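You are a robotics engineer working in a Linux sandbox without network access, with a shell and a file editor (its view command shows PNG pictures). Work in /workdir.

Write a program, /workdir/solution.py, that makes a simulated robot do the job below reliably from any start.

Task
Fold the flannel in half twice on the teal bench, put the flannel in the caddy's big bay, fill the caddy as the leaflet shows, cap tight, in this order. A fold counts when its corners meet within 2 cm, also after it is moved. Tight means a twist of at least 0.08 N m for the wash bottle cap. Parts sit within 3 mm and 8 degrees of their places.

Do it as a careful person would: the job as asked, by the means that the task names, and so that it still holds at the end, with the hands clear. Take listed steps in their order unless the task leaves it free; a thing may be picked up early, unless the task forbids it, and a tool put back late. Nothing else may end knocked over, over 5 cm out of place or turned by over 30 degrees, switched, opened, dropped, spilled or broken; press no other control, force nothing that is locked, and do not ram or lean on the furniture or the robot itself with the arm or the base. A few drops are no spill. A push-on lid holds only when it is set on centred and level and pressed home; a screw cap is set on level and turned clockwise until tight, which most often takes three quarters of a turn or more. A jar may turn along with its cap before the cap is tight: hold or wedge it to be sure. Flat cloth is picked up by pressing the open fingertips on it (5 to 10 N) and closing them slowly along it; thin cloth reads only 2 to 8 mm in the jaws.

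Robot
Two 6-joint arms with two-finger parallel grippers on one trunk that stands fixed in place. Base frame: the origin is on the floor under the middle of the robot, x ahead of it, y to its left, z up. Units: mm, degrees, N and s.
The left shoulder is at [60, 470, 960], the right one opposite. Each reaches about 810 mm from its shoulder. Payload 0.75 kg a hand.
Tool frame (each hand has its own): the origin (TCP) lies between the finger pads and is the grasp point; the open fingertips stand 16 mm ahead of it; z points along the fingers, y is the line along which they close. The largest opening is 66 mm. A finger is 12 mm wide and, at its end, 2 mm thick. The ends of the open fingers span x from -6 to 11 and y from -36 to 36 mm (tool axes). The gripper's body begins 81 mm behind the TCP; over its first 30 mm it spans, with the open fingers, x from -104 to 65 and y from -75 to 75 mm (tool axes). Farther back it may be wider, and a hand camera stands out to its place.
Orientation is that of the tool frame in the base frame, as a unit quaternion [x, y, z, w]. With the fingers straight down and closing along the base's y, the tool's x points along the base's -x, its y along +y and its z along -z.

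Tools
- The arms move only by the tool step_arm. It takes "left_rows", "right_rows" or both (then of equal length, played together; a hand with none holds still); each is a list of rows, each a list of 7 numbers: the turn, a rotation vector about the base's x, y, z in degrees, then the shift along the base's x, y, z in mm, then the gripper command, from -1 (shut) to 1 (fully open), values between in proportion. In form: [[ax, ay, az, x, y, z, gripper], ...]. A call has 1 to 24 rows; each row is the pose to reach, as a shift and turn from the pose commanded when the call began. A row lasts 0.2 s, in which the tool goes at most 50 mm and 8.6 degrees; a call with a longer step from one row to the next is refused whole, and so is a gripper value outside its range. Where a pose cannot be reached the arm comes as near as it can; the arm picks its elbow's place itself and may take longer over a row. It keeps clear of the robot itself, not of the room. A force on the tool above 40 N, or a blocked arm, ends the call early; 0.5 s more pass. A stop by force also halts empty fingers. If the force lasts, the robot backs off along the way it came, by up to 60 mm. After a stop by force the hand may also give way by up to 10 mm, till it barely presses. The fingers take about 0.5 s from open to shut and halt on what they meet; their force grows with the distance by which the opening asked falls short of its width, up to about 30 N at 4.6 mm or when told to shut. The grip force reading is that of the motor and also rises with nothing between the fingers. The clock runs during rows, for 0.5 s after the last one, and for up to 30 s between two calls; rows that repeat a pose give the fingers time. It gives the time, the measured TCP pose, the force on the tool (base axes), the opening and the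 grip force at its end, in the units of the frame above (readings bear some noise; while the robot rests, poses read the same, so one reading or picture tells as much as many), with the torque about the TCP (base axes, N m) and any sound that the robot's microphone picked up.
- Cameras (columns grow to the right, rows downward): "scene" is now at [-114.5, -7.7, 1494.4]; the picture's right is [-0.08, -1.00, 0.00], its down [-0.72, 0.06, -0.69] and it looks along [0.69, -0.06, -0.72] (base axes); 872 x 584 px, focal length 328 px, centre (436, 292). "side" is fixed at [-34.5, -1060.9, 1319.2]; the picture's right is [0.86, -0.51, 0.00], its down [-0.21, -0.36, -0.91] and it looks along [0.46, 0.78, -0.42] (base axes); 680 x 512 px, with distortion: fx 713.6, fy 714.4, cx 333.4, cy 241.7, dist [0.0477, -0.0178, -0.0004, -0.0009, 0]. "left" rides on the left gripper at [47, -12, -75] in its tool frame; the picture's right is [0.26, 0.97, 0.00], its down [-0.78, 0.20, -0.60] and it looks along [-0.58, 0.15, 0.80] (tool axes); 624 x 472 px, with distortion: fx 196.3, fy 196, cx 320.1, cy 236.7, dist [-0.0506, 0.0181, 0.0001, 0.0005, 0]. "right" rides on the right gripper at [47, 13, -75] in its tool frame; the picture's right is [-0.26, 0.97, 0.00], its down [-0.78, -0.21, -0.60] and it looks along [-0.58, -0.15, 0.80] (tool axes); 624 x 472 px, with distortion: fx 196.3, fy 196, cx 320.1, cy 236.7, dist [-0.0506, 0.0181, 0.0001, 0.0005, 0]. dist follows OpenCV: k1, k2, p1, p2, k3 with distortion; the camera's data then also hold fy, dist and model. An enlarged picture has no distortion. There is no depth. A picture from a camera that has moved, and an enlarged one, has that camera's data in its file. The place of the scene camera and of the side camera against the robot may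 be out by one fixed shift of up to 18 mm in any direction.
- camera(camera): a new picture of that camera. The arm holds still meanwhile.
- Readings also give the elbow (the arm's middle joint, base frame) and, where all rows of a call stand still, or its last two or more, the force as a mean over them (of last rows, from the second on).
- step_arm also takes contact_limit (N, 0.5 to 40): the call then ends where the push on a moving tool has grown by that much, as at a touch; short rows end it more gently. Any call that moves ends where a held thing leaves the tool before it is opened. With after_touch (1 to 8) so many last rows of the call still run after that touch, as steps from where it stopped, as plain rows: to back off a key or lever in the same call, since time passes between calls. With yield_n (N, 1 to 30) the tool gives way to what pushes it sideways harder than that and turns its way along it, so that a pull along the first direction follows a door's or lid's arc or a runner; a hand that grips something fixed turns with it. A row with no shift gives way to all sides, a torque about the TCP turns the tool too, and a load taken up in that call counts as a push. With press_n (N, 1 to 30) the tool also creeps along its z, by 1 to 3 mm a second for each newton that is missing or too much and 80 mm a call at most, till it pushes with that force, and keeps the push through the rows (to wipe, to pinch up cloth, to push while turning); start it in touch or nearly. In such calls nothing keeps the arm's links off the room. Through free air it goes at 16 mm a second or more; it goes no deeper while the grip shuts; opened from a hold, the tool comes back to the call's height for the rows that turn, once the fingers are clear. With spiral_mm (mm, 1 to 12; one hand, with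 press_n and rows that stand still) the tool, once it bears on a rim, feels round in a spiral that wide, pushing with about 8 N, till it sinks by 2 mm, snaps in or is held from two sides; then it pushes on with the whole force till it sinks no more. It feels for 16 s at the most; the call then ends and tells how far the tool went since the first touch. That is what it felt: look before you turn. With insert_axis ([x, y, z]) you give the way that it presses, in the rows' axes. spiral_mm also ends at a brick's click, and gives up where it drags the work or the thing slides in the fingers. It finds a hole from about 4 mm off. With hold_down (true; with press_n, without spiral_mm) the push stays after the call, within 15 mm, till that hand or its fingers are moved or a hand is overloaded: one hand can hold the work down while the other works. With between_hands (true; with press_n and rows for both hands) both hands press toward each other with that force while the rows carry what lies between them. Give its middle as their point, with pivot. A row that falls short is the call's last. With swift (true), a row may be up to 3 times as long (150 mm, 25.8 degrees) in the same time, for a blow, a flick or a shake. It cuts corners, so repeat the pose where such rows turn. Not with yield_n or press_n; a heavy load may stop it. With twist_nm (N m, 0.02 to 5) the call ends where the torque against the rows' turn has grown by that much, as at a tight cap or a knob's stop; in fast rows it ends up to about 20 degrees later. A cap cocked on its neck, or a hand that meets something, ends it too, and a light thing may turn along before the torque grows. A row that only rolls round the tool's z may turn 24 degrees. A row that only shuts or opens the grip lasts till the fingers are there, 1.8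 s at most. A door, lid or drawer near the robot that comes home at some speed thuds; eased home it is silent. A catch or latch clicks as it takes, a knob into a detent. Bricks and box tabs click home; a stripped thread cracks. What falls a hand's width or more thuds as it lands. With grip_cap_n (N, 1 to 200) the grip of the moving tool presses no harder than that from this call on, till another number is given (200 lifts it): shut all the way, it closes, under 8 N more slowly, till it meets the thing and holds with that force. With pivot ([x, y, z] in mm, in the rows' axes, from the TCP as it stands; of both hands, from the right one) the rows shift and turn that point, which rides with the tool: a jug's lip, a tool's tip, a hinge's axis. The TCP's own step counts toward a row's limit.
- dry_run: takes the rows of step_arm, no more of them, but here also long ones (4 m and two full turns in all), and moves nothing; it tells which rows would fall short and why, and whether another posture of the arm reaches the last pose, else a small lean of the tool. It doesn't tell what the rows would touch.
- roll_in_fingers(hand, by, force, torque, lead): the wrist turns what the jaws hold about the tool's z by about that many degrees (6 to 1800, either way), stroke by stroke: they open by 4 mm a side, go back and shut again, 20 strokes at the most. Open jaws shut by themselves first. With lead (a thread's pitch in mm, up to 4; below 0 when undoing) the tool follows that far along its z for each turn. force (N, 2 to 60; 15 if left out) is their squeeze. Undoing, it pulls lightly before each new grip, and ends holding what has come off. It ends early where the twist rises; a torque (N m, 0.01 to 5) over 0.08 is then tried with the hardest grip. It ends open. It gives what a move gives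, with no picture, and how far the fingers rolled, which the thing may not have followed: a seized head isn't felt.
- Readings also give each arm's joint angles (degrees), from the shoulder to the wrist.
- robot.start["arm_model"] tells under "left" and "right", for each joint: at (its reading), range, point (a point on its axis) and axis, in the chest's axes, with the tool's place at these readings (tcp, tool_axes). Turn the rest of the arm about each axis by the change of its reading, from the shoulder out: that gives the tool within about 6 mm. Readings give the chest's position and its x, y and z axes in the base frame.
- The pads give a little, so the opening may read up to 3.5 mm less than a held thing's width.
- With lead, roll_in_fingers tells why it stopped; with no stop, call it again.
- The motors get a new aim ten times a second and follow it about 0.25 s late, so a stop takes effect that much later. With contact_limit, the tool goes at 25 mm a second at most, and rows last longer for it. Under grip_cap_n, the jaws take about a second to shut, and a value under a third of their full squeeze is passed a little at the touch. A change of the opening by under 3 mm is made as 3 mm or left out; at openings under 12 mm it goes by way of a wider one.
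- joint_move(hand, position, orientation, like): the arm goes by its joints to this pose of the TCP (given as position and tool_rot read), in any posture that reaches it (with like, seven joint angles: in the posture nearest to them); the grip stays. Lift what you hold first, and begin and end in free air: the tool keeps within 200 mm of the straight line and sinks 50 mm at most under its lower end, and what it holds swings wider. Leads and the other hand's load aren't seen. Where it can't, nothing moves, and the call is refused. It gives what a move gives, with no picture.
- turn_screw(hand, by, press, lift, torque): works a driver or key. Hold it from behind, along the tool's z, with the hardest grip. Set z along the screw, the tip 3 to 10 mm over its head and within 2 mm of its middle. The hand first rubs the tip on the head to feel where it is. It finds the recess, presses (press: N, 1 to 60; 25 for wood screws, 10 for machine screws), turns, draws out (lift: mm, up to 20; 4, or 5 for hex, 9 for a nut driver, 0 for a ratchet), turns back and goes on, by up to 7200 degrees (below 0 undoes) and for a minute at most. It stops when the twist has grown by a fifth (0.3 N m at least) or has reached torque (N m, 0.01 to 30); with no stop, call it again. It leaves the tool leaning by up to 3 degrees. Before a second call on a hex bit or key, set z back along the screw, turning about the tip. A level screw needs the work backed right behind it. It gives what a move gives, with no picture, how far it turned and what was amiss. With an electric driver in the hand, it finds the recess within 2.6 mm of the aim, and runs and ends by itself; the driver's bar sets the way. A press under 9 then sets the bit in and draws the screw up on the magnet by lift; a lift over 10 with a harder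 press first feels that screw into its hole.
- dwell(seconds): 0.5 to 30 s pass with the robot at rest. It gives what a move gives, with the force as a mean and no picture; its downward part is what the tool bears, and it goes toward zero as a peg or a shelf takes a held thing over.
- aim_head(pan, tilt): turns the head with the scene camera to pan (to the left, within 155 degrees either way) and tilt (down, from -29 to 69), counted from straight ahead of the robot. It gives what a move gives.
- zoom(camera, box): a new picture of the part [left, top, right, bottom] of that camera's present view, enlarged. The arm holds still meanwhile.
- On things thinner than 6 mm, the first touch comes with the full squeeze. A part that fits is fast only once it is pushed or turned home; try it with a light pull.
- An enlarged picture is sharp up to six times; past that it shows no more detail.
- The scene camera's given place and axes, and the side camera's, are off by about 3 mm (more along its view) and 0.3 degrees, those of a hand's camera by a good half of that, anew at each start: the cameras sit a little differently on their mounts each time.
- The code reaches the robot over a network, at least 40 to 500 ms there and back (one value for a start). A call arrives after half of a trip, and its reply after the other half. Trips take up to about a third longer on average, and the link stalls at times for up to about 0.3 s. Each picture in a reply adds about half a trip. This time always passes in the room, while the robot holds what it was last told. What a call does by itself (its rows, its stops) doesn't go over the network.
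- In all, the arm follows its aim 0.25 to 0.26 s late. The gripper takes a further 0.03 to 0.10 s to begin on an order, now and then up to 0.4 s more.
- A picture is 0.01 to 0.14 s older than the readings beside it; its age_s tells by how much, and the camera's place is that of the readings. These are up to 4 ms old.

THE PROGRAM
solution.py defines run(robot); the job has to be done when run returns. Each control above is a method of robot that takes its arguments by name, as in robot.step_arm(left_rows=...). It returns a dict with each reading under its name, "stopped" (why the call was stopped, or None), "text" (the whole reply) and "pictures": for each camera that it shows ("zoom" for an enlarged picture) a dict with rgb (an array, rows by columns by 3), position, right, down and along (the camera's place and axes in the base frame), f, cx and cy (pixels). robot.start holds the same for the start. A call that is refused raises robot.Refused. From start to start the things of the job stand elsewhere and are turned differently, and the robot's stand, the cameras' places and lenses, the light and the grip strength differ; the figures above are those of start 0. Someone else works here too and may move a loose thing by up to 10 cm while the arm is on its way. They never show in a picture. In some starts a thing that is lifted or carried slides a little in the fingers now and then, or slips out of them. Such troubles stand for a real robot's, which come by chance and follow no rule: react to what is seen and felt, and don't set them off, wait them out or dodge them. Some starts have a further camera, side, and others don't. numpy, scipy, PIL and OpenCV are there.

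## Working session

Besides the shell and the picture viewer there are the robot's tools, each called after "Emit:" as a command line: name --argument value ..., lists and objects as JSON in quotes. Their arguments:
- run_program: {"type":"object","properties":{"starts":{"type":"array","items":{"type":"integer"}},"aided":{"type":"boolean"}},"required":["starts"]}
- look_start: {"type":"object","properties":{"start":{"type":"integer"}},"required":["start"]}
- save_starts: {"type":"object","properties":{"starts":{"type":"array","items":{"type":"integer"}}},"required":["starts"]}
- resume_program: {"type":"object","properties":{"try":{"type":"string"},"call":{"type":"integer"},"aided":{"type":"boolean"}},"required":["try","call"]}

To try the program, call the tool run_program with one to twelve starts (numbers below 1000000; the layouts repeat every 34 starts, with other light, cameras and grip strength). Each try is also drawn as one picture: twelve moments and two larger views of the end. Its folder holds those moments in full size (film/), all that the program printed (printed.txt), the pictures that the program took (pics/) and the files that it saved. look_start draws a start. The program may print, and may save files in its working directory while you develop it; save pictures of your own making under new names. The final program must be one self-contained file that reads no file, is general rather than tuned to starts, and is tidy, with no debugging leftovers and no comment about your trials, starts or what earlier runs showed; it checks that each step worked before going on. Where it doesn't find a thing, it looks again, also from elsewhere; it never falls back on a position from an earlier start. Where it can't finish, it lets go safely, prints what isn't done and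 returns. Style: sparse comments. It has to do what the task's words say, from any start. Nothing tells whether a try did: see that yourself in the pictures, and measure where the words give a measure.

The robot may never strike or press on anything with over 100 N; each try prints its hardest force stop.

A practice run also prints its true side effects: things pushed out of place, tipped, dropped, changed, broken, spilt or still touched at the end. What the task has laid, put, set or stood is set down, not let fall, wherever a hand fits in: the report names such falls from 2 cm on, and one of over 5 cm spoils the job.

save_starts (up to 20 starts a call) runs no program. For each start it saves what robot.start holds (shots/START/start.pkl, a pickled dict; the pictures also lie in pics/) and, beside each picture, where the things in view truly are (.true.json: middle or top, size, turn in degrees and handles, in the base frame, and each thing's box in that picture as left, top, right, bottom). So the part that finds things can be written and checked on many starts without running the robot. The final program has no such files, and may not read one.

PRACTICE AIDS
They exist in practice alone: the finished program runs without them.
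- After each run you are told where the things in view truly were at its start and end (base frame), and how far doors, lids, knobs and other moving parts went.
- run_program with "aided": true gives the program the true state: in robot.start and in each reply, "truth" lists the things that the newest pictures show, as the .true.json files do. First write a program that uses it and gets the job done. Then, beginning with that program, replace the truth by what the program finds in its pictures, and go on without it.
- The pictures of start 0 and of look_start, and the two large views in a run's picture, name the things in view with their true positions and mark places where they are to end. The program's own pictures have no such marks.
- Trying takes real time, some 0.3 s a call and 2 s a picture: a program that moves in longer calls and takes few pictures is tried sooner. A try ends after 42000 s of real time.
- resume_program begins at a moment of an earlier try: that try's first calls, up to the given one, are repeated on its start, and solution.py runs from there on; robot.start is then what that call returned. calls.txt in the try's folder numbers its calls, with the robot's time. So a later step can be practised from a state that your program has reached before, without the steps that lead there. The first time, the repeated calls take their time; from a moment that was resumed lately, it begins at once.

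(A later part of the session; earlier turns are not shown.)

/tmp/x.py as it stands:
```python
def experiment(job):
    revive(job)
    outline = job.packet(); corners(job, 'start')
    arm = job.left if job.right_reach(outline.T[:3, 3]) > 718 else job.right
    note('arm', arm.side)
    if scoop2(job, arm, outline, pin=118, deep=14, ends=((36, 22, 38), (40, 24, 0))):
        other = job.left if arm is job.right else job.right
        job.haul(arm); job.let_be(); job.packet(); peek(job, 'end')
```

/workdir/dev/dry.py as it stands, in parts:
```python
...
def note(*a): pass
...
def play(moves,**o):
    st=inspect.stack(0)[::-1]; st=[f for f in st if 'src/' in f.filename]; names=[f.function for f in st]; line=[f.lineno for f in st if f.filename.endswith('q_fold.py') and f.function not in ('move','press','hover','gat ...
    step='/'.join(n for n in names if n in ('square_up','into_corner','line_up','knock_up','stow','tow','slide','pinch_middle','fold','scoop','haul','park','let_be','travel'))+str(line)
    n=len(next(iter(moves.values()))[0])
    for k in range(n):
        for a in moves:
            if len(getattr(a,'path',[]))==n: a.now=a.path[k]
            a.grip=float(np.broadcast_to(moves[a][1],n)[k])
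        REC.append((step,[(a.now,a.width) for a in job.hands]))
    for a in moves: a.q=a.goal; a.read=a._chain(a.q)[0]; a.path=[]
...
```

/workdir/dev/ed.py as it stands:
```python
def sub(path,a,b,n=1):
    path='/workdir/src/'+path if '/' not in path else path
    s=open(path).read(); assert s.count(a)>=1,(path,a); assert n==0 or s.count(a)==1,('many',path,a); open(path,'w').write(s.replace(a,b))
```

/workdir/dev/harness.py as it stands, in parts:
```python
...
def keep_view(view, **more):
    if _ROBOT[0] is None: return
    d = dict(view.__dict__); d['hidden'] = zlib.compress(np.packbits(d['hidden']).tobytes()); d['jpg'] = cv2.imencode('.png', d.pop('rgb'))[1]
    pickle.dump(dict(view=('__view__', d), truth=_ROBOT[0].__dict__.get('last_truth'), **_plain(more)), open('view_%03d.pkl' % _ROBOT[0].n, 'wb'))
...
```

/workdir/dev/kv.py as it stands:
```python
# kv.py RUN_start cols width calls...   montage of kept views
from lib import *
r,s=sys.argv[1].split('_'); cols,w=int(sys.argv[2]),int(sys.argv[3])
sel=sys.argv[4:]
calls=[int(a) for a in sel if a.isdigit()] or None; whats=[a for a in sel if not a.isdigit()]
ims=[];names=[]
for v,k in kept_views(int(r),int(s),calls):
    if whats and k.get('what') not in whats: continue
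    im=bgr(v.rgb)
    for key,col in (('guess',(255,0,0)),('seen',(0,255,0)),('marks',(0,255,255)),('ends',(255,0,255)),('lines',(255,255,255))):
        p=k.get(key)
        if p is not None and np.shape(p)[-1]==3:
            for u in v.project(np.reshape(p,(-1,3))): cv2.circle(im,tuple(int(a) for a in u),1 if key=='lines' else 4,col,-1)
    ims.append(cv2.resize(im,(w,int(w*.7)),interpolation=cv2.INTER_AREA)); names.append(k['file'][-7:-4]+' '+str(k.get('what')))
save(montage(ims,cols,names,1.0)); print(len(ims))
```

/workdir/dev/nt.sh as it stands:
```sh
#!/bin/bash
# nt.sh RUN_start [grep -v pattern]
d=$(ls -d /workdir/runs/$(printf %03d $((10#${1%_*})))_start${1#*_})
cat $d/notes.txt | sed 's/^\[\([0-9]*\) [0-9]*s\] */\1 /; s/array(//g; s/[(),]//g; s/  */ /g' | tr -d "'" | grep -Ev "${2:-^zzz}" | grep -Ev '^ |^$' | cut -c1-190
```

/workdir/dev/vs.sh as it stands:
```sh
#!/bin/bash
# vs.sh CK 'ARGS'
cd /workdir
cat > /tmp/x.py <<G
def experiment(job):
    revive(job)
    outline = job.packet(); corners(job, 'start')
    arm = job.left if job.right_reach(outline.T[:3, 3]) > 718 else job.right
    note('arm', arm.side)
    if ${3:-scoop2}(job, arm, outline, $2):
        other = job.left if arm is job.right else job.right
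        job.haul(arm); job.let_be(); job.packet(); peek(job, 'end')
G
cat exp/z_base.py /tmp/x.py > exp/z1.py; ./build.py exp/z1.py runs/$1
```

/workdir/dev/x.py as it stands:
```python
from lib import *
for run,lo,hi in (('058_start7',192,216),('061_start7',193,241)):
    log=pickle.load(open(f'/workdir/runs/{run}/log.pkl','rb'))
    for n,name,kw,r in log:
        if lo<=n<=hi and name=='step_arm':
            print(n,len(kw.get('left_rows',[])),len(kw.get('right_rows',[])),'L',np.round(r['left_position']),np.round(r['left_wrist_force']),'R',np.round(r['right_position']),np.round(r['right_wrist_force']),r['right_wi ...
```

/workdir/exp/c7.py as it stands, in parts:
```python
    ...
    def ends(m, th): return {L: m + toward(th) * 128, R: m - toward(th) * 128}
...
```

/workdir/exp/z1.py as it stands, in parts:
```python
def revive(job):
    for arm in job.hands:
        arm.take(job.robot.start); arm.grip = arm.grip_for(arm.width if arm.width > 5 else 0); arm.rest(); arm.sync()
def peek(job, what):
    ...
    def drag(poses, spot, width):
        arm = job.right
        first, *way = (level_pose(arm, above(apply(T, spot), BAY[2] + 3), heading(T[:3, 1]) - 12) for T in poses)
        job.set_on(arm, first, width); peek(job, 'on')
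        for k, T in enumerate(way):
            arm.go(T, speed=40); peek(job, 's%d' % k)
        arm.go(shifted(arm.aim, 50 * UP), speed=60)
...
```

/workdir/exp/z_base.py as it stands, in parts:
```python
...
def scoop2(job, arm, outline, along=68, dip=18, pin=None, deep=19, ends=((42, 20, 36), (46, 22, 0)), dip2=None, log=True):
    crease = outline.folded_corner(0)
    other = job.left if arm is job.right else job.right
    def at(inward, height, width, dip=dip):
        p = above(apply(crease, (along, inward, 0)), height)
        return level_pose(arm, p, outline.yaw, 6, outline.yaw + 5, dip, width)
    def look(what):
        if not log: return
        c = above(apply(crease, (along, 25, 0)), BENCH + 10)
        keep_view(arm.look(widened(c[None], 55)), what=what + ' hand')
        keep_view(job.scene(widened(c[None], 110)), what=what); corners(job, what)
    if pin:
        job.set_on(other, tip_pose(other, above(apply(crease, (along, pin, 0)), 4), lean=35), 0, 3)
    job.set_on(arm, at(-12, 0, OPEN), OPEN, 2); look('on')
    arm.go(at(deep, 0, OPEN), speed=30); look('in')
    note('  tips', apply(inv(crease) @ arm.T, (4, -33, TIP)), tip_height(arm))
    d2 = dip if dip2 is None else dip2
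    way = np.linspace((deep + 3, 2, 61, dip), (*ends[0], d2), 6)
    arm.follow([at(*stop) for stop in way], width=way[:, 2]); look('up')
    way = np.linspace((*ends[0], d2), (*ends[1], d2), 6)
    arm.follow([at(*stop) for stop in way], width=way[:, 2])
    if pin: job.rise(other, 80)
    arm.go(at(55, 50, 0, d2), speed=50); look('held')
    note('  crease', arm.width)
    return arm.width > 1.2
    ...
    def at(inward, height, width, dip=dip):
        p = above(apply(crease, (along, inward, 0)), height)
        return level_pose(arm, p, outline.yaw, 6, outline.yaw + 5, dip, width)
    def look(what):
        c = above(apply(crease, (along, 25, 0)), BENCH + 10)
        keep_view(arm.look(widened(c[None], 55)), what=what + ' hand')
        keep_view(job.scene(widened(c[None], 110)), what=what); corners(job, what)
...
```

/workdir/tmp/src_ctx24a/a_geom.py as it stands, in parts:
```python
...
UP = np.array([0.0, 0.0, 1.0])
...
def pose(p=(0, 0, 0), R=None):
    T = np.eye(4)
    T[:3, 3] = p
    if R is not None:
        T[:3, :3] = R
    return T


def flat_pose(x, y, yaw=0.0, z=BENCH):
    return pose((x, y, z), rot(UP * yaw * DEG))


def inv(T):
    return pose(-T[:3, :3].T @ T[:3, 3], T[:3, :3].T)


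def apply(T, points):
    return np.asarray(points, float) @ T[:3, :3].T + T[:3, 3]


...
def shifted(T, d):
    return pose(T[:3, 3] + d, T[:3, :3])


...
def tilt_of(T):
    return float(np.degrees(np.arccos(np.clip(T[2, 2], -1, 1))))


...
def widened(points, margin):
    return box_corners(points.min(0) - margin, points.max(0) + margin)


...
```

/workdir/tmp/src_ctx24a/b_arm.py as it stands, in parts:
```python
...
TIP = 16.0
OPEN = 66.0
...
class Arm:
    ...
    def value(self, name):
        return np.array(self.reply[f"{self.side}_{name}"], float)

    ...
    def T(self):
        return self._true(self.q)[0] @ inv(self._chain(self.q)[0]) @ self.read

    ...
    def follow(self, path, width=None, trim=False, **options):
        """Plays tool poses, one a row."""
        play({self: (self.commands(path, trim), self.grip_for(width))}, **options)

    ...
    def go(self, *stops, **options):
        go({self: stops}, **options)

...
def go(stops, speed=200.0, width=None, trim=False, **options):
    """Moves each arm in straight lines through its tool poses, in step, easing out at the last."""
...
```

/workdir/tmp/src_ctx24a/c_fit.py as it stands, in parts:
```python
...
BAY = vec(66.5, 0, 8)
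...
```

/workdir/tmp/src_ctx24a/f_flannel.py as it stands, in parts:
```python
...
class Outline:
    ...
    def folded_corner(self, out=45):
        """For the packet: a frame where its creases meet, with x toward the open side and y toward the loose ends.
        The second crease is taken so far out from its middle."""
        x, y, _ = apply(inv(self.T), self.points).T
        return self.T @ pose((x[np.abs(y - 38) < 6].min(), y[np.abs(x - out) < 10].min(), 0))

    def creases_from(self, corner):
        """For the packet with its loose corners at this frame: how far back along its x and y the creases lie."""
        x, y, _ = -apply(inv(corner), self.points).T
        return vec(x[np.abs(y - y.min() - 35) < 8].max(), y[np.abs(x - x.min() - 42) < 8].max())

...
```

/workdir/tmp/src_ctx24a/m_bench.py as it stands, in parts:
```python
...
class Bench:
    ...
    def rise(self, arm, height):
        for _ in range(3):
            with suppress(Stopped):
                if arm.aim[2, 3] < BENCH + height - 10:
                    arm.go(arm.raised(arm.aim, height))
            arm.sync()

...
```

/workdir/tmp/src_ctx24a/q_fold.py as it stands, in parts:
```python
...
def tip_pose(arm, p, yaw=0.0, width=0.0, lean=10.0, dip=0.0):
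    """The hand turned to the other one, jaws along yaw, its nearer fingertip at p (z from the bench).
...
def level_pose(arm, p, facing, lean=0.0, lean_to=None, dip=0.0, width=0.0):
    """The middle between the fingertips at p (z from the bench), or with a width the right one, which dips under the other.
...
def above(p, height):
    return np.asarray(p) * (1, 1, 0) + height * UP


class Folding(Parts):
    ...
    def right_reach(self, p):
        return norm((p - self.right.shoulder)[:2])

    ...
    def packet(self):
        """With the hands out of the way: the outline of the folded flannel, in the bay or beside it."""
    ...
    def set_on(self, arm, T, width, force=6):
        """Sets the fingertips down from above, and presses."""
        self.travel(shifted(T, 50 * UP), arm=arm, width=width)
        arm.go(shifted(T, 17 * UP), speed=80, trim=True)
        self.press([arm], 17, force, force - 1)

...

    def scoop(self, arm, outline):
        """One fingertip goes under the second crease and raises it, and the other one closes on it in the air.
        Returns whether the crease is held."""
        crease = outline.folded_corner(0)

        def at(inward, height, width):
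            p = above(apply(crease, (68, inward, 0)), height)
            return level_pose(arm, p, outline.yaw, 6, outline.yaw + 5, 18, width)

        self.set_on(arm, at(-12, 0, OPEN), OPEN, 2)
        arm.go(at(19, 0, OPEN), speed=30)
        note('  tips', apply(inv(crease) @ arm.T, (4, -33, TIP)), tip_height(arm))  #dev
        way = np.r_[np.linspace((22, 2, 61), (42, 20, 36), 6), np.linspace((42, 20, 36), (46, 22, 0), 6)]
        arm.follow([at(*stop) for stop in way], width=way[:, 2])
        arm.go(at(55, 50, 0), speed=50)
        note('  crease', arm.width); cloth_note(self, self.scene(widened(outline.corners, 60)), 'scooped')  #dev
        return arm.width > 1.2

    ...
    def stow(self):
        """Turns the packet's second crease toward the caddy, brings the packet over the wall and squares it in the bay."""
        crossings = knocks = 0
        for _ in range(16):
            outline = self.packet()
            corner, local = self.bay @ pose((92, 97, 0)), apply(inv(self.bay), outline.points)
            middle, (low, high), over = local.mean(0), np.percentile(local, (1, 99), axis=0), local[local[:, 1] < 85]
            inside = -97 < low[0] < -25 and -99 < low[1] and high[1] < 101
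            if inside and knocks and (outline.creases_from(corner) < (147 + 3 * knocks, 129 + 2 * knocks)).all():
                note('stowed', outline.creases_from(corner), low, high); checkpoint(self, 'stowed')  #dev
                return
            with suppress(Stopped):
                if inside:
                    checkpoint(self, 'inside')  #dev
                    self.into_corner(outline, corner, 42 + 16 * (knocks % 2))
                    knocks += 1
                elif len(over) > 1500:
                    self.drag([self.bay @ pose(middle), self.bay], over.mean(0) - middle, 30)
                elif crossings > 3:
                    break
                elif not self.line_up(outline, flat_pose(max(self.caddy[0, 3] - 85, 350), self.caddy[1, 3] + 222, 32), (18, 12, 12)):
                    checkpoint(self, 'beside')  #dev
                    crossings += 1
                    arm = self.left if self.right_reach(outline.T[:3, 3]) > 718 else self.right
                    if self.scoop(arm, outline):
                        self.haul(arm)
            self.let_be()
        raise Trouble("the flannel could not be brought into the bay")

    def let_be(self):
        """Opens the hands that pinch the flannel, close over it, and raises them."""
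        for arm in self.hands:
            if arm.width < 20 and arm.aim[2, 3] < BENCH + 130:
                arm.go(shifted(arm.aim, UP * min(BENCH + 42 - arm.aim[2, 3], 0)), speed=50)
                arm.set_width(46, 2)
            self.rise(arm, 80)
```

```bash
cd /workdir/dev && ./nt.sh 196_1025 'settle|follow'; python3 kv.py 196_1025 5 350
```

```text
35 packet [[-263.0 230.0] [-167.0 113.0] [-50.0 191.0] [-140.0 312.0]] [148.83 166.33] 35.49 45.00
35 TRUE packet [[478 119 1] [468 138 5] [469 138 4] [476 123 2]] top 23.00 AB 5 DC 1 max 22
35 CORN start [[478 125 1] [476 129 2] [469 144 4] [468 144 5]] top 23.00 max 22
35 arm right
38 press [left 2.1 push 3.0 f 0.2 [-4.3 3.6]]
39 press [left 1.6 push 5.8 f 2.0 [-3.1 2.6]]
42 press [right 0.2 push 2.0 f 2.2 [-4.7 -4.9]]
44 CORN on [[479 125 1] [476 129 2] [469 144 3] [468 143 5]] top 23.00 max 22
47 CORN in [[480 127 1] [475 131 1] [468 145 3] [466 145 5]] top 26.00 max 23
47 tips [72.76 8.02 0.91] -0.14
50 CORN up [[480 127 1] [475 130 1] [468 145 3] [467 144 4]] top 35.00 max 22
55 CORN held [[480 126 1] [476 130 1] [469 145 3] [468 144 5]] top 22.00 max 22
55 crease 0.00
55 END wall 71.66 cpu 1.36
9
```

View /workdir/tmp/a.png

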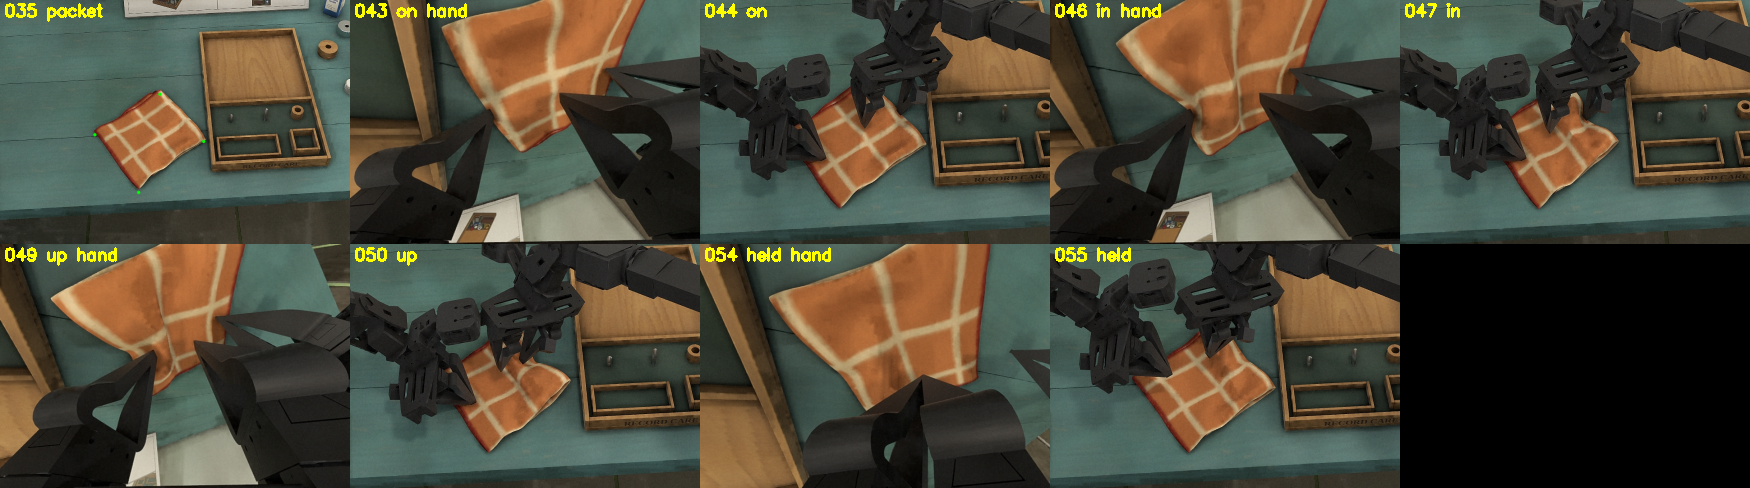

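```bash
cd /workdir && dev/vs.sh 185_start1025/ck_cal.pkl 'along=96'
```

```text
resume at call 32
2384 lines
```

Emit:
resume_program --try "184_start1025" --call 191 --aided true

```text
start 1025: the program ran to its end; ended at 483 s after 18 calls; force stops 0; side effects: none; picture: runs/197_start1025/film.png
truly, at the start (base frame, mm): flannel middle [511.0, 173.0, 741.0], its own corners [[325.0, 294.0, 741.0], [388.0, -1.0, 741.0], [686.0, 56.0, 741.0], [624.0, 351.0, 743.0]], 100% lying open; teal bench top [670.0, -20.0, 740.0], turned -90.0 degrees; caddy's big bay top [601.0, -170.0, 748.0], turned -90.0 degrees; velvet record brush middle [376.0, -417.0, 758.0], turned 109.0 degrees; record wash bottle middle [774.0, -379.0, 780.0], turned -127.0 degrees; record weight middle [617.0, -405.0, 758.0], turned -59.0 degrees; spindle adapter middle [705.0, -391.0, 749.0], turned -115.0 degrees; spindle adapter middle [483.0, -492.0, 749.0], turned -58.0 degrees; stylus brush middle [503.0, -429.0, 760.0], turned -48.0 degrees; wash bottle cap middle [541.0, -360.0, 749.0], turned -131.0 degrees; record care caddy middle [535.0, -170.0, 761.0], turned -90.0 degrees; brush stand middle [645.0, -335.0, 749.0], turned 180.0 degrees
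truly, at the end (base frame, mm): flannel middle [442.0, 58.0, 744.0], its own corners [[457.0, 146.0, 741.0], [443.0, 163.0, 745.0], [444.0, 164.0, 743.0], [452.0, 150.0, 741.0]], 29% lying open; caddy's big bay top [601.0, -170.0, 748.0], turned -90.0 degrees; velvet record brush middle [376.0, -417.0, 758.0], turned 109.0 degrees; record wash bottle middle [774.0, -379.0, 780.0], turned -127.0 degrees; record weight middle [617.0, -405.0, 758.0], turned -59.0 degrees; spindle adapter middle [705.0, -391.0, 749.0], turned -115.0 degrees; spindle adapter middle [483.0, -492.0, 749.0], turned -58.0 degrees; stylus brush middle [503.0, -429.0, 760.0], turned -48.0 degrees; wash bottle cap middle [541.0, -360.0, 749.0], turned -131.0 degrees; record care caddy middle [535.0, -170.0, 761.0], turned -90.0 degrees; brush stand middle [645.0, -335.0, 749.0], turned 180.0 degrees; leaflet middle [878.0, -114.0, 873.0], turned -89.0 degrees
```

```bash
cd /workdir/dev && ./nt.sh 197_1025 'settle|follow'; python3 kv.py 197_1025 5 350
```

```text
35 packet [[-263.0 230.0] [-167.0 113.0] [-50.0 191.0] [-140.0 312.0]] [148.83 166.33] 35.49 45.00
35 TRUE packet [[478 119 1] [468 138 5] [469 138 4] [476 123 2]] top 23.00 AB 5 DC 1 max 22
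35 CORN start [[478 125 1] [476 129 2] [469 144 4] [468 144 5]] top 23.00 max 22
35 arm right
38 press [right 0.4 push 2.0 f 1.4 [-2.8 -1.8]]
40 CORN on [[478 126 1] [475 131 3] [468 145 4] [468 145 5]] top 23.00 max 22
43 CORN in [[467 138 1] [461 142 1] [454 156 4] [453 156 5]] top 21.00 max 23
43 tips [99. 10.5 1.71] -0.07
46 CORN up [[457 146 1] [452 150 1] [444 164 3] [443 163 5]] top 32.00 max 22
50 CORN held [[457 146 1] [452 150 1] [444 164 3] [443 163 5]] top 23.00 max 22
50 crease 0.00
50 END wall 51.78 cpu 1.15
9
```

View /workdir/tmp/a.png

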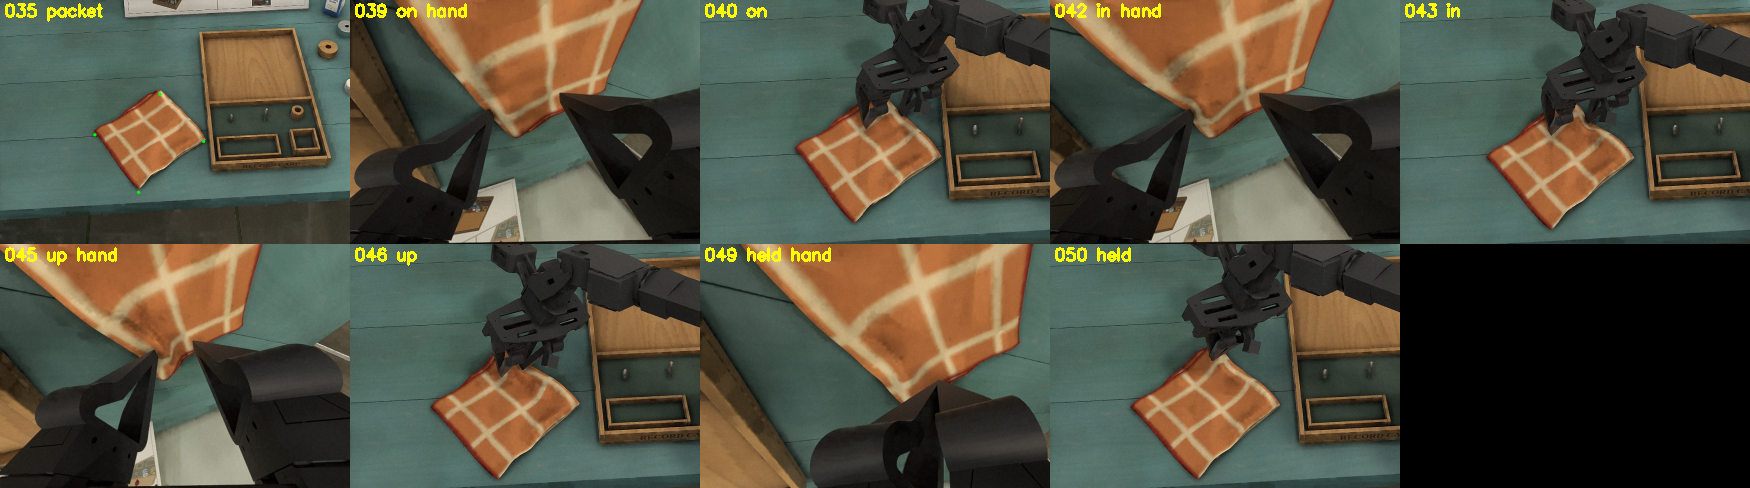

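```bash
cd /workdir && python3 - <<'F'
s=open('exp/z_base.py').read()
a="""    arm.follow([at(*stop) for stop in way], width=way[:, 2]); look('up')
    way = np.linspace((*ends[0], d2), (*ends[1], d2), 6)
"""
b="""    way = np.r_[way, np.linspace((*ends[0], d2), (*ends[1], d2), 6)]
"""
assert a in s
s=s.replace(a,b).replace("OPEN, 2); look('on')","OPEN, 2)").replace("speed=30); look('in')","speed=30)")
open('exp/z_base.py','w').write(s)
F
dev/vs.sh 185_start1025/ck_cal.pkl 'along=96'
```

```text
resume at call 32
2383 lines
```

Emit:
resume_program --try "184_start1025" --call 191 --aided true

```text
start 1025: the program ran to its end; ended at 478 s after 11 calls; force stops 0; side effects: none; picture: runs/198_start1025/film.png
truly, at the start (base frame, mm): flannel middle [511.0, 173.0, 741.0], its own corners [[325.0, 294.0, 741.0], [388.0, -1.0, 741.0], [686.0, 56.0, 741.0], [624.0, 351.0, 743.0]], 100% lying open; teal bench top [670.0, -20.0, 740.0], turned -90.0 degrees; caddy's big bay top [601.0, -170.0, 748.0], turned -90.0 degrees; velvet record brush middle [376.0, -417.0, 758.0], turned 109.0 degrees; record wash bottle middle [774.0, -379.0, 780.0], turned -127.0 degrees; record weight middle [617.0, -405.0, 758.0], turned -59.0 degrees; spindle adapter middle [705.0, -391.0, 749.0], turned -115.0 degrees; spindle adapter middle [483.0, -492.0, 749.0], turned -58.0 degrees; stylus brush middle [503.0, -429.0, 760.0], turned -48.0 degrees; wash bottle cap middle [541.0, -360.0, 749.0], turned -131.0 degrees; record care caddy middle [535.0, -170.0, 761.0], turned -90.0 degrees; brush stand middle [645.0, -335.0, 749.0], turned 180.0 degrees
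truly, at the end (base frame, mm): flannel middle [441.0, 57.0, 744.0], its own corners [[457.0, 145.0, 741.0], [443.0, 163.0, 745.0], [444.0, 163.0, 743.0], [452.0, 149.0, 741.0]], 29% lying open; caddy's big bay top [601.0, -170.0, 748.0], turned -90.0 degrees; velvet record brush middle [376.0, -417.0, 758.0], turned 109.0 degrees; record wash bottle middle [774.0, -379.0, 780.0], turned -127.0 degrees; record weight middle [617.0, -405.0, 758.0], turned -59.0 degrees; spindle adapter middle [705.0, -391.0, 749.0], turned -115.0 degrees; spindle adapter middle [483.0, -492.0, 749.0], turned -58.0 degrees; stylus brush middle [503.0, -429.0, 760.0], turned -48.0 degrees; wash bottle cap middle [541.0, -360.0, 749.0], turned -131.0 degrees; record care caddy middle [535.0, -170.0, 761.0], turned -90.0 degrees; brush stand middle [645.0, -335.0, 749.0], turned 180.0 degrees; leaflet middle [878.0, -114.0, 873.0], turned -89.0 degrees
```

```bash
cd /workdir/dev && ./nt.sh 198_1025 'settle|follow'; cd ..; dev/vs.sh 185_start1025/ck_cal.pkl 'pin=118, deep=19'
```

```text
35 packet [[-263.0 230.0] [-167.0 113.0] [-50.0 191.0] [-140.0 312.0]] [148.83 166.33] 35.49 45.00
35 TRUE packet [[478 119 1] [468 138 5] [469 138 4] [476 123 2]] top 23.00 AB 5 DC 1 max 22
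35 CORN start [[478 125 1] [476 129 2] [469 144 4] [468 144 5]] top 23.00 max 22
35 arm right
38 press [right 0.2 push 2.0 f 3.3 [-9.2 -8.5]]
39 tips [99.47 9.07 1.73] -0.05
43 CORN held [[457 145 1] [452 149 1] [444 163 3] [443 163 5]] top 23.00 max 23
43 crease 0.00
43 END wall 31.76 cpu 0.91
resume at call 32
2383 lines
```

Emit:
resume_program --try "184_start1025" --call 191 --aided true

```text
start 1025: the program ran to its end; ended at 523 s after 32 calls; force stops 0; side effects: none; picture: runs/199_start1025/film.png
truly, at the start (base frame, mm): flannel middle [511.0, 173.0, 741.0], its own corners [[325.0, 294.0, 741.0], [388.0, -1.0, 741.0], [686.0, 56.0, 741.0], [624.0, 351.0, 743.0]], 100% lying open; teal bench top [670.0, -20.0, 740.0], turned -90.0 degrees; caddy's big bay top [601.0, -170.0, 748.0], turned -90.0 degrees; velvet record brush middle [376.0, -417.0, 758.0], turned 109.0 degrees; record wash bottle middle [774.0, -379.0, 780.0], turned -127.0 degrees; record weight middle [617.0, -405.0, 758.0], turned -59.0 degrees; spindle adapter middle [705.0, -391.0, 749.0], turned -115.0 degrees; spindle adapter middle [483.0, -492.0, 749.0], turned -58.0 degrees; stylus brush middle [503.0, -429.0, 760.0], turned -48.0 degrees; wash bottle cap middle [541.0, -360.0, 749.0], turned -131.0 degrees; record care caddy middle [535.0, -170.0, 761.0], turned -90.0 degrees; brush stand middle [645.0, -335.0, 749.0], turned 180.0 degrees
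truly, at the end (base frame, mm): flannel middle [597.0, -189.0, 755.0], its own corners [[660.0, -115.0, 749.0], [660.0, -114.0, 754.0], [661.0, -108.0, 752.0], [661.0, -125.0, 751.0]], 26% lying open; teal bench top [670.0, -20.0, 740.0], turned -90.0 degrees; caddy's big bay top [601.0, -170.0, 748.0], turned -90.0 degrees; velvet record brush middle [376.0, -417.0, 758.0], turned 109.0 degrees; record wash bottle middle [774.0, -379.0, 780.0], turned -127.0 degrees; record weight middle [617.0, -405.0, 758.0], turned -59.0 degrees; spindle adapter middle [705.0, -391.0, 749.0], turned -115.0 degrees; spindle adapter middle [483.0, -492.0, 749.0], turned -58.0 degrees; stylus brush middle [503.0, -429.0, 760.0], turned -48.0 degrees; wash bottle cap middle [541.0, -360.0, 749.0], turned -131.0 degrees; record care caddy middle [535.0, -170.0, 761.0], turned -90.0 degrees; brush stand middle [645.0, -335.0, 749.0], turned 180.0 degrees
```

```bash
cd /workdir/dev && ./nt.sh 199_1025 'settle|follow'
```

```text
35 packet [[-263.0 230.0] [-167.0 113.0] [-50.0 191.0] [-140.0 312.0]] [148.83 166.33] 35.49 45.00
35 TRUE packet [[478 119 1] [468 138 5] [469 138 4] [476 123 2]] top 23.00 AB 5 DC 1 max 22
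35 CORN start [[478 125 1] [476 129 2] [469 144 4] [468 144 5]] top 23.00 max 22
35 arm right
38 press [left 2.6 push 3.0 f -0.4 [-3.6 2.4]]
39 press [left 1.7 push 6.0 f 2.3 [-4.5 3.4]]
42 press [right -0.0 push 2.0 f 2.7 [-7. -8.6]]
43 tips [69.45 14.79 1.39] 0.33
48 CORN held [[480 125 1] [476 128 1] [470 143 3] [469 138 5]] top 69.00 max 21
48 crease 7.90
51 TRUE hauled [[672 -39 1] [667 -39 7] [672 -32 2] [673 -47 6]] top 96.00 AB 9 DC 10 max 16
53 TRUE hauled [[659 -116 9] [656 -119 14] [661 -111 12] [660 -126 11]] top 43.00 AB 10 DC 10 max 15
63 packet [[-72.0 56.0] [-63.0 -83.0] [86.0 -84.0] [57.0 63.0]] [173.79 151.69] 4.26 45.00
63 TRUE packet [[660 -121 9] [660 -120 14] [661 -114 12] [661 -131 11]] top 37.00 AB 10 DC 6 max 17
64 PEEK end [[-33 -42 1] [-32 -52 3] [-32 -35 4] [-33 -41 6]] top 29.00 max 17
64 END wall 145.90 cpu 1.69
```

```bash
cd /workdir/dev && cat > /tmp/e.py <<'F'
from ed import sub
sub('q_fold.py', '''    def scoop(self, arm, outline):
        """One fingertip goes under the second crease and raises it, and the other one closes on it in the air.
        Returns whether the crease is held."""
''', '''    def scoop(self, arm, outline, steadied):
        """One fingertip goes under the second crease and raises it, and the other one closes on it in the air.
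        If steadied, the left hand keeps the packet from giving way. Returns whether the crease is held."""
''')
sub('q_fold.py', '''        self.set_on(arm, at(-12, 0, OPEN), OPEN, 2)
''', '''        if steadied:
            self.set_on(self.left, tip_pose(self.left, above(apply(crease, (68, 118, 0)), 4), lean=35), 0, 3)
        self.set_on(arm, at(-12, 0, OPEN), OPEN, 2)
''')
sub('q_fold.py', '''        arm.go(at(55, 50, 0), speed=50)
''', '''        if steadied:
            self.rise(self.left, 80)
        arm.go(at(55, 50, 0), speed=50)
''')
sub('q_fold.py', '''                    crossings += 1
                    arm = self.left if self.right_reach(outline.T[:3, 3]) > 718 else self.right
                    if self.scoop(arm, outline):
''', '''                    arm = self.right if crossings or self.right_reach(outline.T[:3, 3]) < 718 else self.left
                    crossings += 1
                    if self.scoop(arm, outline, crossings > 1):
''')
F
python3 - < /tmp/e.py
cat pk.py; cat dry.py | head -70
```

```text
# pk.py RUN[_start] : per look at the packet: call, B/C/D relative to A in the packet's frame (along: + = sticks out; side: + = inside), max
import sys,glob,re,numpy as np,ast
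for a in sys.argv[1:]:
  for d in sorted(glob.glob('/workdir/runs/%s'%(a.replace('_','_start') if '_' in a else a+'_*'))):
    out=[];head=None;ev=''
    for l in open(d+'/notes.txt'):
        m=re.match(r'\[(\d+) \d+s\] *(.*)',l)
        if not m: continue
        n,t=m.groups()
        if t.startswith('packet '):
            yaw,h=map(float,t.split()[-2:]); q=round((45-h)/90)%4; head=yaw+90-90*q; size=re.findall(r'\] \[ ?([\d.]+) +([\d.]+)',t)[0]; stag=re.findall(r'stagger (\d+)',t)
        elif t.startswith(('knock','tuck')): ev+=' K(%s)'%','.join('%.0f'%float(x) for x in t.split()[1:])
        elif t.startswith('crease'): ev+=' X'
        elif t.startswith(('STOPPED','TROUBLE','squared','stowed')): ev+=' '+t[:12]
        elif t.startswith('TRUE flannel'): f=t[t.index('AB'):]; out.append('f'+f.replace(' ','')) if int(f.split()[1])<60 or int(f.split()[3])<60 else 0
        elif t.startswith('TRUE packet'):
            P=np.array(ast.literal_eval(t[t.index('['):t.rindex(']')+1]),float); c,s=np.cos(np.radians(head)),np.sin(np.radians(head))
            Q=(P-P[0])[:,:2]@np.array([[c,-s],[s,c]])
            out.append('%s\n  %s q%d y%.0f %.0fx%.0f %s t%.0f m%s s%s'%(ev,n,q,yaw,*map(float,size),' '.join('%d,%d'%tuple(Q[k].round()) for k in (3,2,1)),float(t.split('top')[1].split()[0]),t.split()[-1],''.join(stag))); ev=''
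    print(d.split('/')[-1],' '.join(out),ev)
# kinematic dry run of the cloth phase for each layout: least clearances by step
from lib import *
import inspect
from scipy.spatial import cKDTree
def note(*a): pass
REC=[]
def body(w): return np.r_[hand_points(w),lattice((-116,-22,-138),(-62,22,-94),11),lattice((-30,-35,-200),(30,35,-100),15),lattice((-19,-76,-100),(19,76,-73),12),lattice((40,-36,-118),(80,36,-78),10)]
_cmd=Arm.commands
def commands(self,path,trim=False):
    self.path=list(path); return _cmd(self,path,False)
Arm.commands=commands
def play(moves,**o):
    st=inspect.stack(0)[::-1]; st=[f for f in st if 'src/' in f.filename]; names=[f.function for f in st]; line=[f.lineno for f in st if f.filename.endswith('q_fold.py') and f.function not in ('move','press','hover','gather')][-1:]
    step='/'.join(n for n in names if n in ('square_up','into_corner','line_up','knock_up','stow','tow','slide','pinch_middle','fold','scoop','haul','park','let_be','travel'))+str(line)
    n=len(next(iter(moves.values()))[0])
    for k in range(n):
        for a in moves:
            if len(getattr(a,'path',[]))==n: a.now=a.path[k]
            a.grip=float(np.broadcast_to(moves[a][1],n)[k])
        REC.append((step,[(a.now,a.width) for a in job.hands]))
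    for a in moves: a.q=a.goal; a.read=a._chain(a.q)[0]; a.path=[]
import lib; lib.play=play; lib.note=note; lib.tip_height=lambda a:0; lib.cloth_note=lambda *a,**k:0; lib.line_near=lambda v,g,*a:g; lib.keep_view=lambda *a,**k:0
Arm.width=property(lambda a:max(3,33*(a.grip+1)))
Arm.value=lambda a,n: vec(0,0,30) if 'force' in n else np.array(a.reply[f"{a.side}_{n}"],float)
Arm.sync=lambda a:None; Arm.look=lambda *a:None
def rect(T,a,b):
    o=Outline(apply(T,lattice((-a,-b,0),(a,b,0),3)))
    if max(a,b)<100:
        q=round((o.yaw-heading(T[:3,0]))/90); o.corners,o.half[:2]=np.roll(o.corners,q,0),np.roll(o.half[:2],q)
    return o
class Dry(Job):
    def scene(s,*a): return None
    def parked(s):
        for a in s.hands: s.park(a)
    def flannel(s): s.parked(); return s.state
    def packet(s): s.parked(); return s.state
    def tow(s,arm,spot,shift): Job.tow(s,arm,spot,shift); s.state=Outline(s.state.points+shift)
    def slide(s,o,end,spots,**k):
        Job.slide(s,o,end,spots,**k); s.state=rect(end,*o.half[:2])
    def fold(s,o,layers):
        Job.fold(s,o,layers); tip=apply(s.right.aim,(4,0,TIP))
        s.state=rect(flat_pose(tip[0]-80,tip[1]-PINCHES[layers][4]+o.half[1],90*(layers-1)),76,o.half[1])
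    def haul(s,a): Job.haul(s,a); s.state=rect(s.bay@pose((5,-10,0)),78,78)
    def knock_up(s,o,w): Job.knock_up(s,o,w); s.state=rect(flat_pose(o.T[0,3],w[1,3]+68,185),78,68)
    def into_corner(s,o,c,r): Job.into_corner(s,o,c,r); s.state=rect(c@pose((-73,-64,0)),73,64)
seen=set()
for k in (map(int,sys.argv[1:]) if sys.argv[1:] else range(34)):
    tr={t['name']:t for t in truth(k)}; c=tr['record care caddy']['centre']; key=(round(c[0]/10),round(c[1]/10))
    if key in seen and not sys.argv[1:]: continue
    seen.add(key)
    f=Fake(); f.start=shot(k); job=Dry(f); job.caddy=flat_pose(c[0],c[1]); job.area=job.caddy[:3,3]
    job.leaflet=spot_leaflet(View(f.start["pictures"]["scene"]),job.caddy)
    for a in job.hands: a.rest(); a.now=a.aim
    P=np.array(tr['flannel']['own_corners'],float); o=Outline(P); job.state=rect(o.T,153,152)
    REC.clear(); job.fold_twice(); job.stow()
    solids=caddy_solids(job.caddy); slab=Solid(flat_pose(-115,0),300,700,-100,95)
    res={}
    for step,hands in REC:
        if 'park' in step or os.environ.get('ONLY','') not in step: continue
        pts=[apply(T,body(w)) for T,w in hands]; up=[apply(T,body(w)[body(w)[:,2]<-55]) for T,w in hands]
        d=dict(hh=cKDTree(pts[0]).query(pts[1],distance_upper_bound=60)[0].min() if norm(hands[0][0][:3,3]-hands[1][0][:3,3])<260 else 99)
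        for s,p,u,(T,w),a in zip('LR',pts,up,hands,job.hands):
            d[s+'caddy']=min(x.distance(p).min() for x in solids) if T[2,3]<BENCH+120 else 99
            d[s+'leaf']=Solid(job.leaflet@pose((90,0,0)),90,214,0,310).distance(p).min(); d[s+'slab']=slab.distance(p).min(); d[s+'low']=u[:,2].min()-BENCH; d[s+'reach']=8-a.stretch(T)
        for n,v in d.items(): res.setdefault(step,{})[n]=min(res.get(step,{}).get(n,99),v)
    print(k,c[:2])
    for step,d in res.items():
        bad={n:round(v) for n,v in d.items() if v<(13 if 'low' in n else 7.5 if 'reach' in n else 5 if n=='hh' else 2.3)}
        if bad: print('    ',step,bad)
    if os.environ.get('SEQ'):
```

```bash
cd /workdir/dev && sed -i 's/^    def haul(s,a): Job.haul/    def scoop(s,a,o,st): return Job.scoop(s,a,o,st) and (st or not os.environ.get("RETRY"))\n    def haul(s,a): Job.haul/' dry.py && RETRY=1 ONLY=stow python3 dry.py 2>&1 | tail -50; cat > hs.py <<'F'
# hs.py RUN.. : offsets (side, along) of layers 2,3,4 against the bottom one: before the scoop | after the haul | at the end (with z of top)
import sys,glob,re,numpy as np,ast
for a in sys.argv[1:]:
  for d in sorted(glob.glob('/workdir/runs/%s'%(a.replace('_','_start') if '_' in a else a+'_*'))):
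    try: L=open(d+'/notes.txt').read().split('\n')
    except OSError: continue
    S=[];mark=None;w=''
    for l in L:
        m=re.match(r'\[(\d+) \d+s\] *(.*)',l)
        if not m: continue
        n,t=m.groups()
        if t.startswith('packet '): head=float(t.split()[-2])
        elif t.startswith('crease'): mark=len(S); w=t.split()[-1][:3]
        elif t.startswith('TRUE packet'):
            P=np.array(ast.literal_eval(t[t.index('['):t.rindex(']')+1]),float)[[0,3,2,1]]; c,s=np.cos(np.radians(head)),np.sin(np.radians(head))
            Q=(P-P[0])[:,:2]@np.array([[c,-s],[s,c]])
            S.append('a%3d%3d%3d s%3d%3d%3d z%2d m%2s'%(*Q[1:,1].round(),*Q[1:,0].round(),np.ptp(P[:,2]),t.split()[-1]))
    if mark and len(S)>mark: print('%-14s'%d.split('/')[-1],S[mark-1],'|%s|'%w,S[mark],'|%d|'%(len(S)-mark-1),S[-1])
F
python3 hs.py 168 169 170 171 172 173 174 175 176 177 178 179 180 185
```

```text
0 [435.0, -70.0]
     stow/scoop[351] {'hh': 5}
1 [435.0, -20.0]
     stow/line_up/slide/travel[114] {'hh': 4}
     stow/line_up/slide[115] {'hh': 5}
     stow/line_up/slide[116] {'hh': 5}
     stow/line_up/slide[117] {'hh': 4}
     stow/haul[364] {'Rcaddy': 2}
2 [435.0, -120.0]
     stow/scoop[351] {'hh': 1}
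3 [485.0, -70.0]
     stow/scoop[351] {'hh': 4}
5 [535.0, -170.0]
     stow/scoop[351] {'hh': 1}
7 [385.0, -70.0]
     stow/scoop[351] {'hh': 5}
     stow/haul[364] {'Rcaddy': 2}
8 [485.0, -170.0]
     stow/scoop[351] {'hh': 1}
14 [435.0, -170.0]
     stow/scoop[351] {'hh': 1}
27 [485.0, -120.0]
     stow/scoop[351] {'hh': 1}
168_start0     a 13 15  9 s -5-12 -8 z 3 m19 |3.2| a  9  9  7 s -6-14-12 z 3 m17 |2| a  2  1  2 s  0 -7 -2 z 5 m 7
168_start14    a 13 11 14 s-15  4  3 z 7 m20 |3.7| a 12  4  5 s-15  0 -1 z 5 m19 |1| a  2  2  2 s-11  0  0 z 2 m11
168_start15    a 10 19 15 s -9-10 -9 z 1 m22 |1.8| a  5  7-21 s-14-17 -9 z17 m34 |2| a  0  2  6 s -9-12 -8 z16 m19
168_start16    a  4 30 29 s -7 -3 -2 z 1 m30 |3.2| a-17  8  5 s -2  3  4 z 4 m25 |2| a-16  6  6 s -1  0 -1 z 2 m22
168_start2     a  9 29 26 s -3 -5 -6 z 2 m29 |2.0| a  8 19 -5 s -6-15 -5 z17 m30 |1| a  2  2 -3 s -5-12 -1 z 7 m14
168_start27    a 10 31 26 s-10-15-16 z 2 m35 |2.4| a  9 14 13 s-13-17-17 z 2 m22 |1| a -1  0  1 s -6 -9 -9 z 3 m 9
168_start5     a 13 14 14 s-12 -5 -4 z 3 m17 |3.7| a 14  9 11 s-15-17-17 z 3 m21 |1| a  1  1  1 s -6 -6 -6 z10 m12
168_start6     a 13 31 30 s -7 -6 -5 z 2 m31 |3.5| a  9 27 28 s-10-12-11 z 3 m30 |2| a -3 -1  0 s-16 -8 -7 z14 m21
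168_start7     a  7 16 15 s -2 -2  0 z 1 m16 |3.4| a  4  8  7 s -5 -7 -6 z 4 m11 |1| a  0  2  2 s -2 -4 -3 z 4 m 5
168_start9     a  4  7  9 s -5  2  3 z 3 m10 |3.2| a  2 -3 -5 s -8 -1 -1 z 4 m10 |1| a  0 -1  0 s -5  0  0 z 3 m 5
169_start15    a  8 18 14 s-10 -9 -8 z 2 m20 |2.6| a  6  8  7 s-10-14-12 z 3 m16 |1| a  0  2  2 s -5-10 -8 z 3 m10
170_start15    a  8 18 14 s-10 -8 -8 z 2 m19 |1.8| a  8 17-30 s-12-14  4 z21 m54 |25| a  5  5-28 s-17-10 -5 z 9 m37
171_start15    a  9 19 16 s-10 -9 -8 z 2 m21 |3.1| a 10 19 17 s-10-10 -9 z 2 m21 |0| a 10 19 17 s-10-10 -9 z 2 m21
172_start15    a  9 18 15 s-10 -9 -8 z 2 m20 |2.8| a  3  6  5 s -4 -5 -5 z 3 m 8 |1| a  0  1  2 s -5 -7 -5 z 2 m 7
173_start15    a  7 16 11 s -9 -7 -6 z 2 m17 |2.9| a  2  5  4 s -3 -4 -4 z 3 m 6 |2| a -1 -3 -1 s -1 -2 -3 z 2 m 4
174_start2     a  9 29 26 s -3 -5 -6 z 2 m29 |3.3| a  4 26 16 s -4 -8 -5 z 3 m28 |5| a  1  3  3 s  0 -2 -3 z11 m12
175_start6     a 13 31 30 s -7 -6 -5 z 2 m31 |3.2| a  8 10 11 s-10 -4 -4 z 5 m13 |2| a  0  1  3 s -4  0  0 z 2 m 5
176_start1     a  5 22 26 s -9-11-11 z 2 m28 |3.0| a  3 12 14 s -1 -4 -5 z 2 m15 |2| a  0  1  2 s  0 -4 -5 z 2 m 6
176_start10    a  4  7  7 s -7-11 -7 z 2 m13 |3.6| a  4  4  5 s -9-14-11 z 5 m15 |2| a  0  0  0 s -3 -8 -4 z 5 m 9
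176_start11    a  6 12  5 s -7 -6 -3 z 3 m13 |3.0| a-10-13-18 s -5 -9 -7 z 5 m20 |2| a  0  1 -1 s -3 -7 -5 z 4 m 8
176_start12    a  6 22 19 s -6-12-11 z 2 m25 |2.7| a  6  8  8 s -1 -6 -7 z 4 m12 |2| a  2  1  2 s -2 -7 -8 z 4 m 9
176_start13    a  9 24 26 s -9 -4 -5 z 1 m27 |3.1| a-11  7  8 s -4  0 -1 z 2 m19 |2| a -5  2  3 s  0  0  0 z 4 m 9
176_start17    a 10 10 13 s -6  6  8 z 1 m15 |3.0| a  6  2  2 s -8  5  6 z 3 m15 |2| a  0  0  0 s -8  1  1 z 3 m 9
176_start19    a 13 15 18 s -4 -3 -3 z 3 m19 |3.1| a  9  8  7 s -3 -6 -5 z 5 m10 |3| a  1  1  1 s  0 -1  0 z 4 m 4
176_start21    a 13 26 28 s -6 -3 -2 z 2 m28 |3.1| a 10  6 10 s -9  5  4 z 1 m14 |2| a  4  2  4 s -8  0  0 z 1 m 9
176_start25    a  9 22 24 s-16-14-12 z 2 m27 |2.5| a  9 13 14 s-17-17-16 z 6 m22 |2| a  0  3  2 s -9-10 -9 z 3 m10
176_start3     a  6 40 42 s -6  1  0 z 1 m42 |7.2| a -1 32 21 s -5  5 10 z 1 m34 |3| a -1  2  3 s  0  0 -1 z 3 m 4
176_start4     a 10 13 13 s -5  4  4 z 2 m14 |3.4| a  9  6  7 s -9 -6 -6 z 4 m13 |3| a  5  5  5 s -3  0  0 z 3 m 6
176_start8     a  9 23 23 s-11 -5 -5 z 2 m24 |2.9| a -6  8  7 s-11 -4 -3 z 2 m15 |2| a -1  1  2 s -5 -1 -1 z 1 m 5
185_start1025  a 10  9 25 s -6 -4 -4 z13 m29 |2.9| a  7 -1 -2 s -7  5  5 z 4 m15 |2| a  0 -1  0 s -5  1  1 z 6 m 8
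185_start1035  a 18 37 31 s -9 -4 -4 z 2 m37 |3.4| a 23 43 38 s-12 -8 -9 z 2 m44 |2| a  3  4  5 s -3 -3 -5 z 3 m 7
185_start1038  a 15 50 55 s-23 -9 -9 z 0 m56 |2.8| a 27 64 67 s-29-13-14 z 4 m69 |2| a 19 19 21 s-19  1 -1 z 0 m26
185_start1042  a  8 11  5 s -6-10 -3 z 3 m15 |8.6| a  8 11  8 s-10-14 -5 z 3 m18 |3| a  1  2  2 s -7-10 -1 z 3 m10
```

```bash
cd /workdir && sed -i 's/(68, 118, 0)), 4), lean=35), 0, 3)/(68, 118, 0)), 4), lean=46), 0, 3)/' src/q_fold.py && (cd dev; RETRY=1 ONLY=scoop python3 dry.py 2>&1 | tail -20 | tr '\n' ' '); cat >> exp/z_base.py <<'F'
def tuck(job, outline, along=105, way=((88, 22, 9), (70, 20, 9), (52, 16, 9)), log=True):
    arm = job.right
    corner = job.bay @ pose((92, 97, 0))
    x = apply(inv(corner) @ outline.folded_corner(), (along, 80, 0))[0]
    def at(drive, guard, high):
        width = drive - guard
        return level_pose(arm, above(apply(corner, (x, -drive, 0)), BAY[2] + 2), 0, 10, None, np.degrees(np.arcsin((high - 2) / width)), width)
    job.set_on(arm, at(*way[0]), way[0][0] - way[0][1], 4); peek(job, 'on')
    def tips(): note('   tips', [apply(inv(corner) @ arm.T, (4, s * arm.width / 2, TIP)) - (0, 0, BAY[2]) for s in (-1, 1)], 'lean', 180 - tilt_of(arm.T), arm.value('wrist_force'))
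    tips()
    for a, b in zip(way, way[1:]):
        w = np.linspace(a, b, 5)[1:]
        arm.follow([at(*s) for s in w], width=w[:, 0] - w[:, 1]); peek(job, 't'); tips()
    keep_view(arm.look(widened(apply(corner, (-30, -30, 15))[None], 60)), what='hand')
    arm.go(shifted(arm.aim, 50 * UP), speed=60)
F
cat > dev/vt.sh <<'F'
#!/bin/bash
# vt.sh CK 'STOPS' 'ARGS'
cd /workdir
cat > /tmp/x.py <<G
def experiment(job):
    revive(job)
    outline = job.packet(); peek(job, 'start')
    corner = job.bay @ pose((92, 97, 0))
    start = outline.folded_corner()
    free = apply(inv(start), outline.points)[:, 1].max() + 14
    stops = $2
    job.drag([start] + [corner @ flat_pose(-x, -y, turn, 0) for x, y, turn in stops], (78, 42, 0), 66)
    job.let_be(); outline = job.packet(); peek(job, 'placed')
    tuck(job, outline, $3)
    job.let_be(); outline = job.packet(); peek(job, 'end'); note(outline.creases_from(corner))
G
cat exp/z_base.py /tmp/x.py > exp/z1.py; ./build.py exp/z1.py runs/$1
F
chmod +x dev/vt.sh; dev/vt.sh 185_start1035/ck_cal.pkl '((172,free,0),(132,free,-2),(142,free,-1),(140,free-20,0))' ''
```

```text
0 [435.0, -70.0] 1 [435.0, -20.0] 2 [435.0, -120.0] 3 [485.0, -70.0] 5 [535.0, -170.0] 7 [385.0, -70.0] 8 [485.0, -170.0] 14 [435.0, -170.0] 27 [485.0, -120.0] resume at call 31
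2405 lines
```

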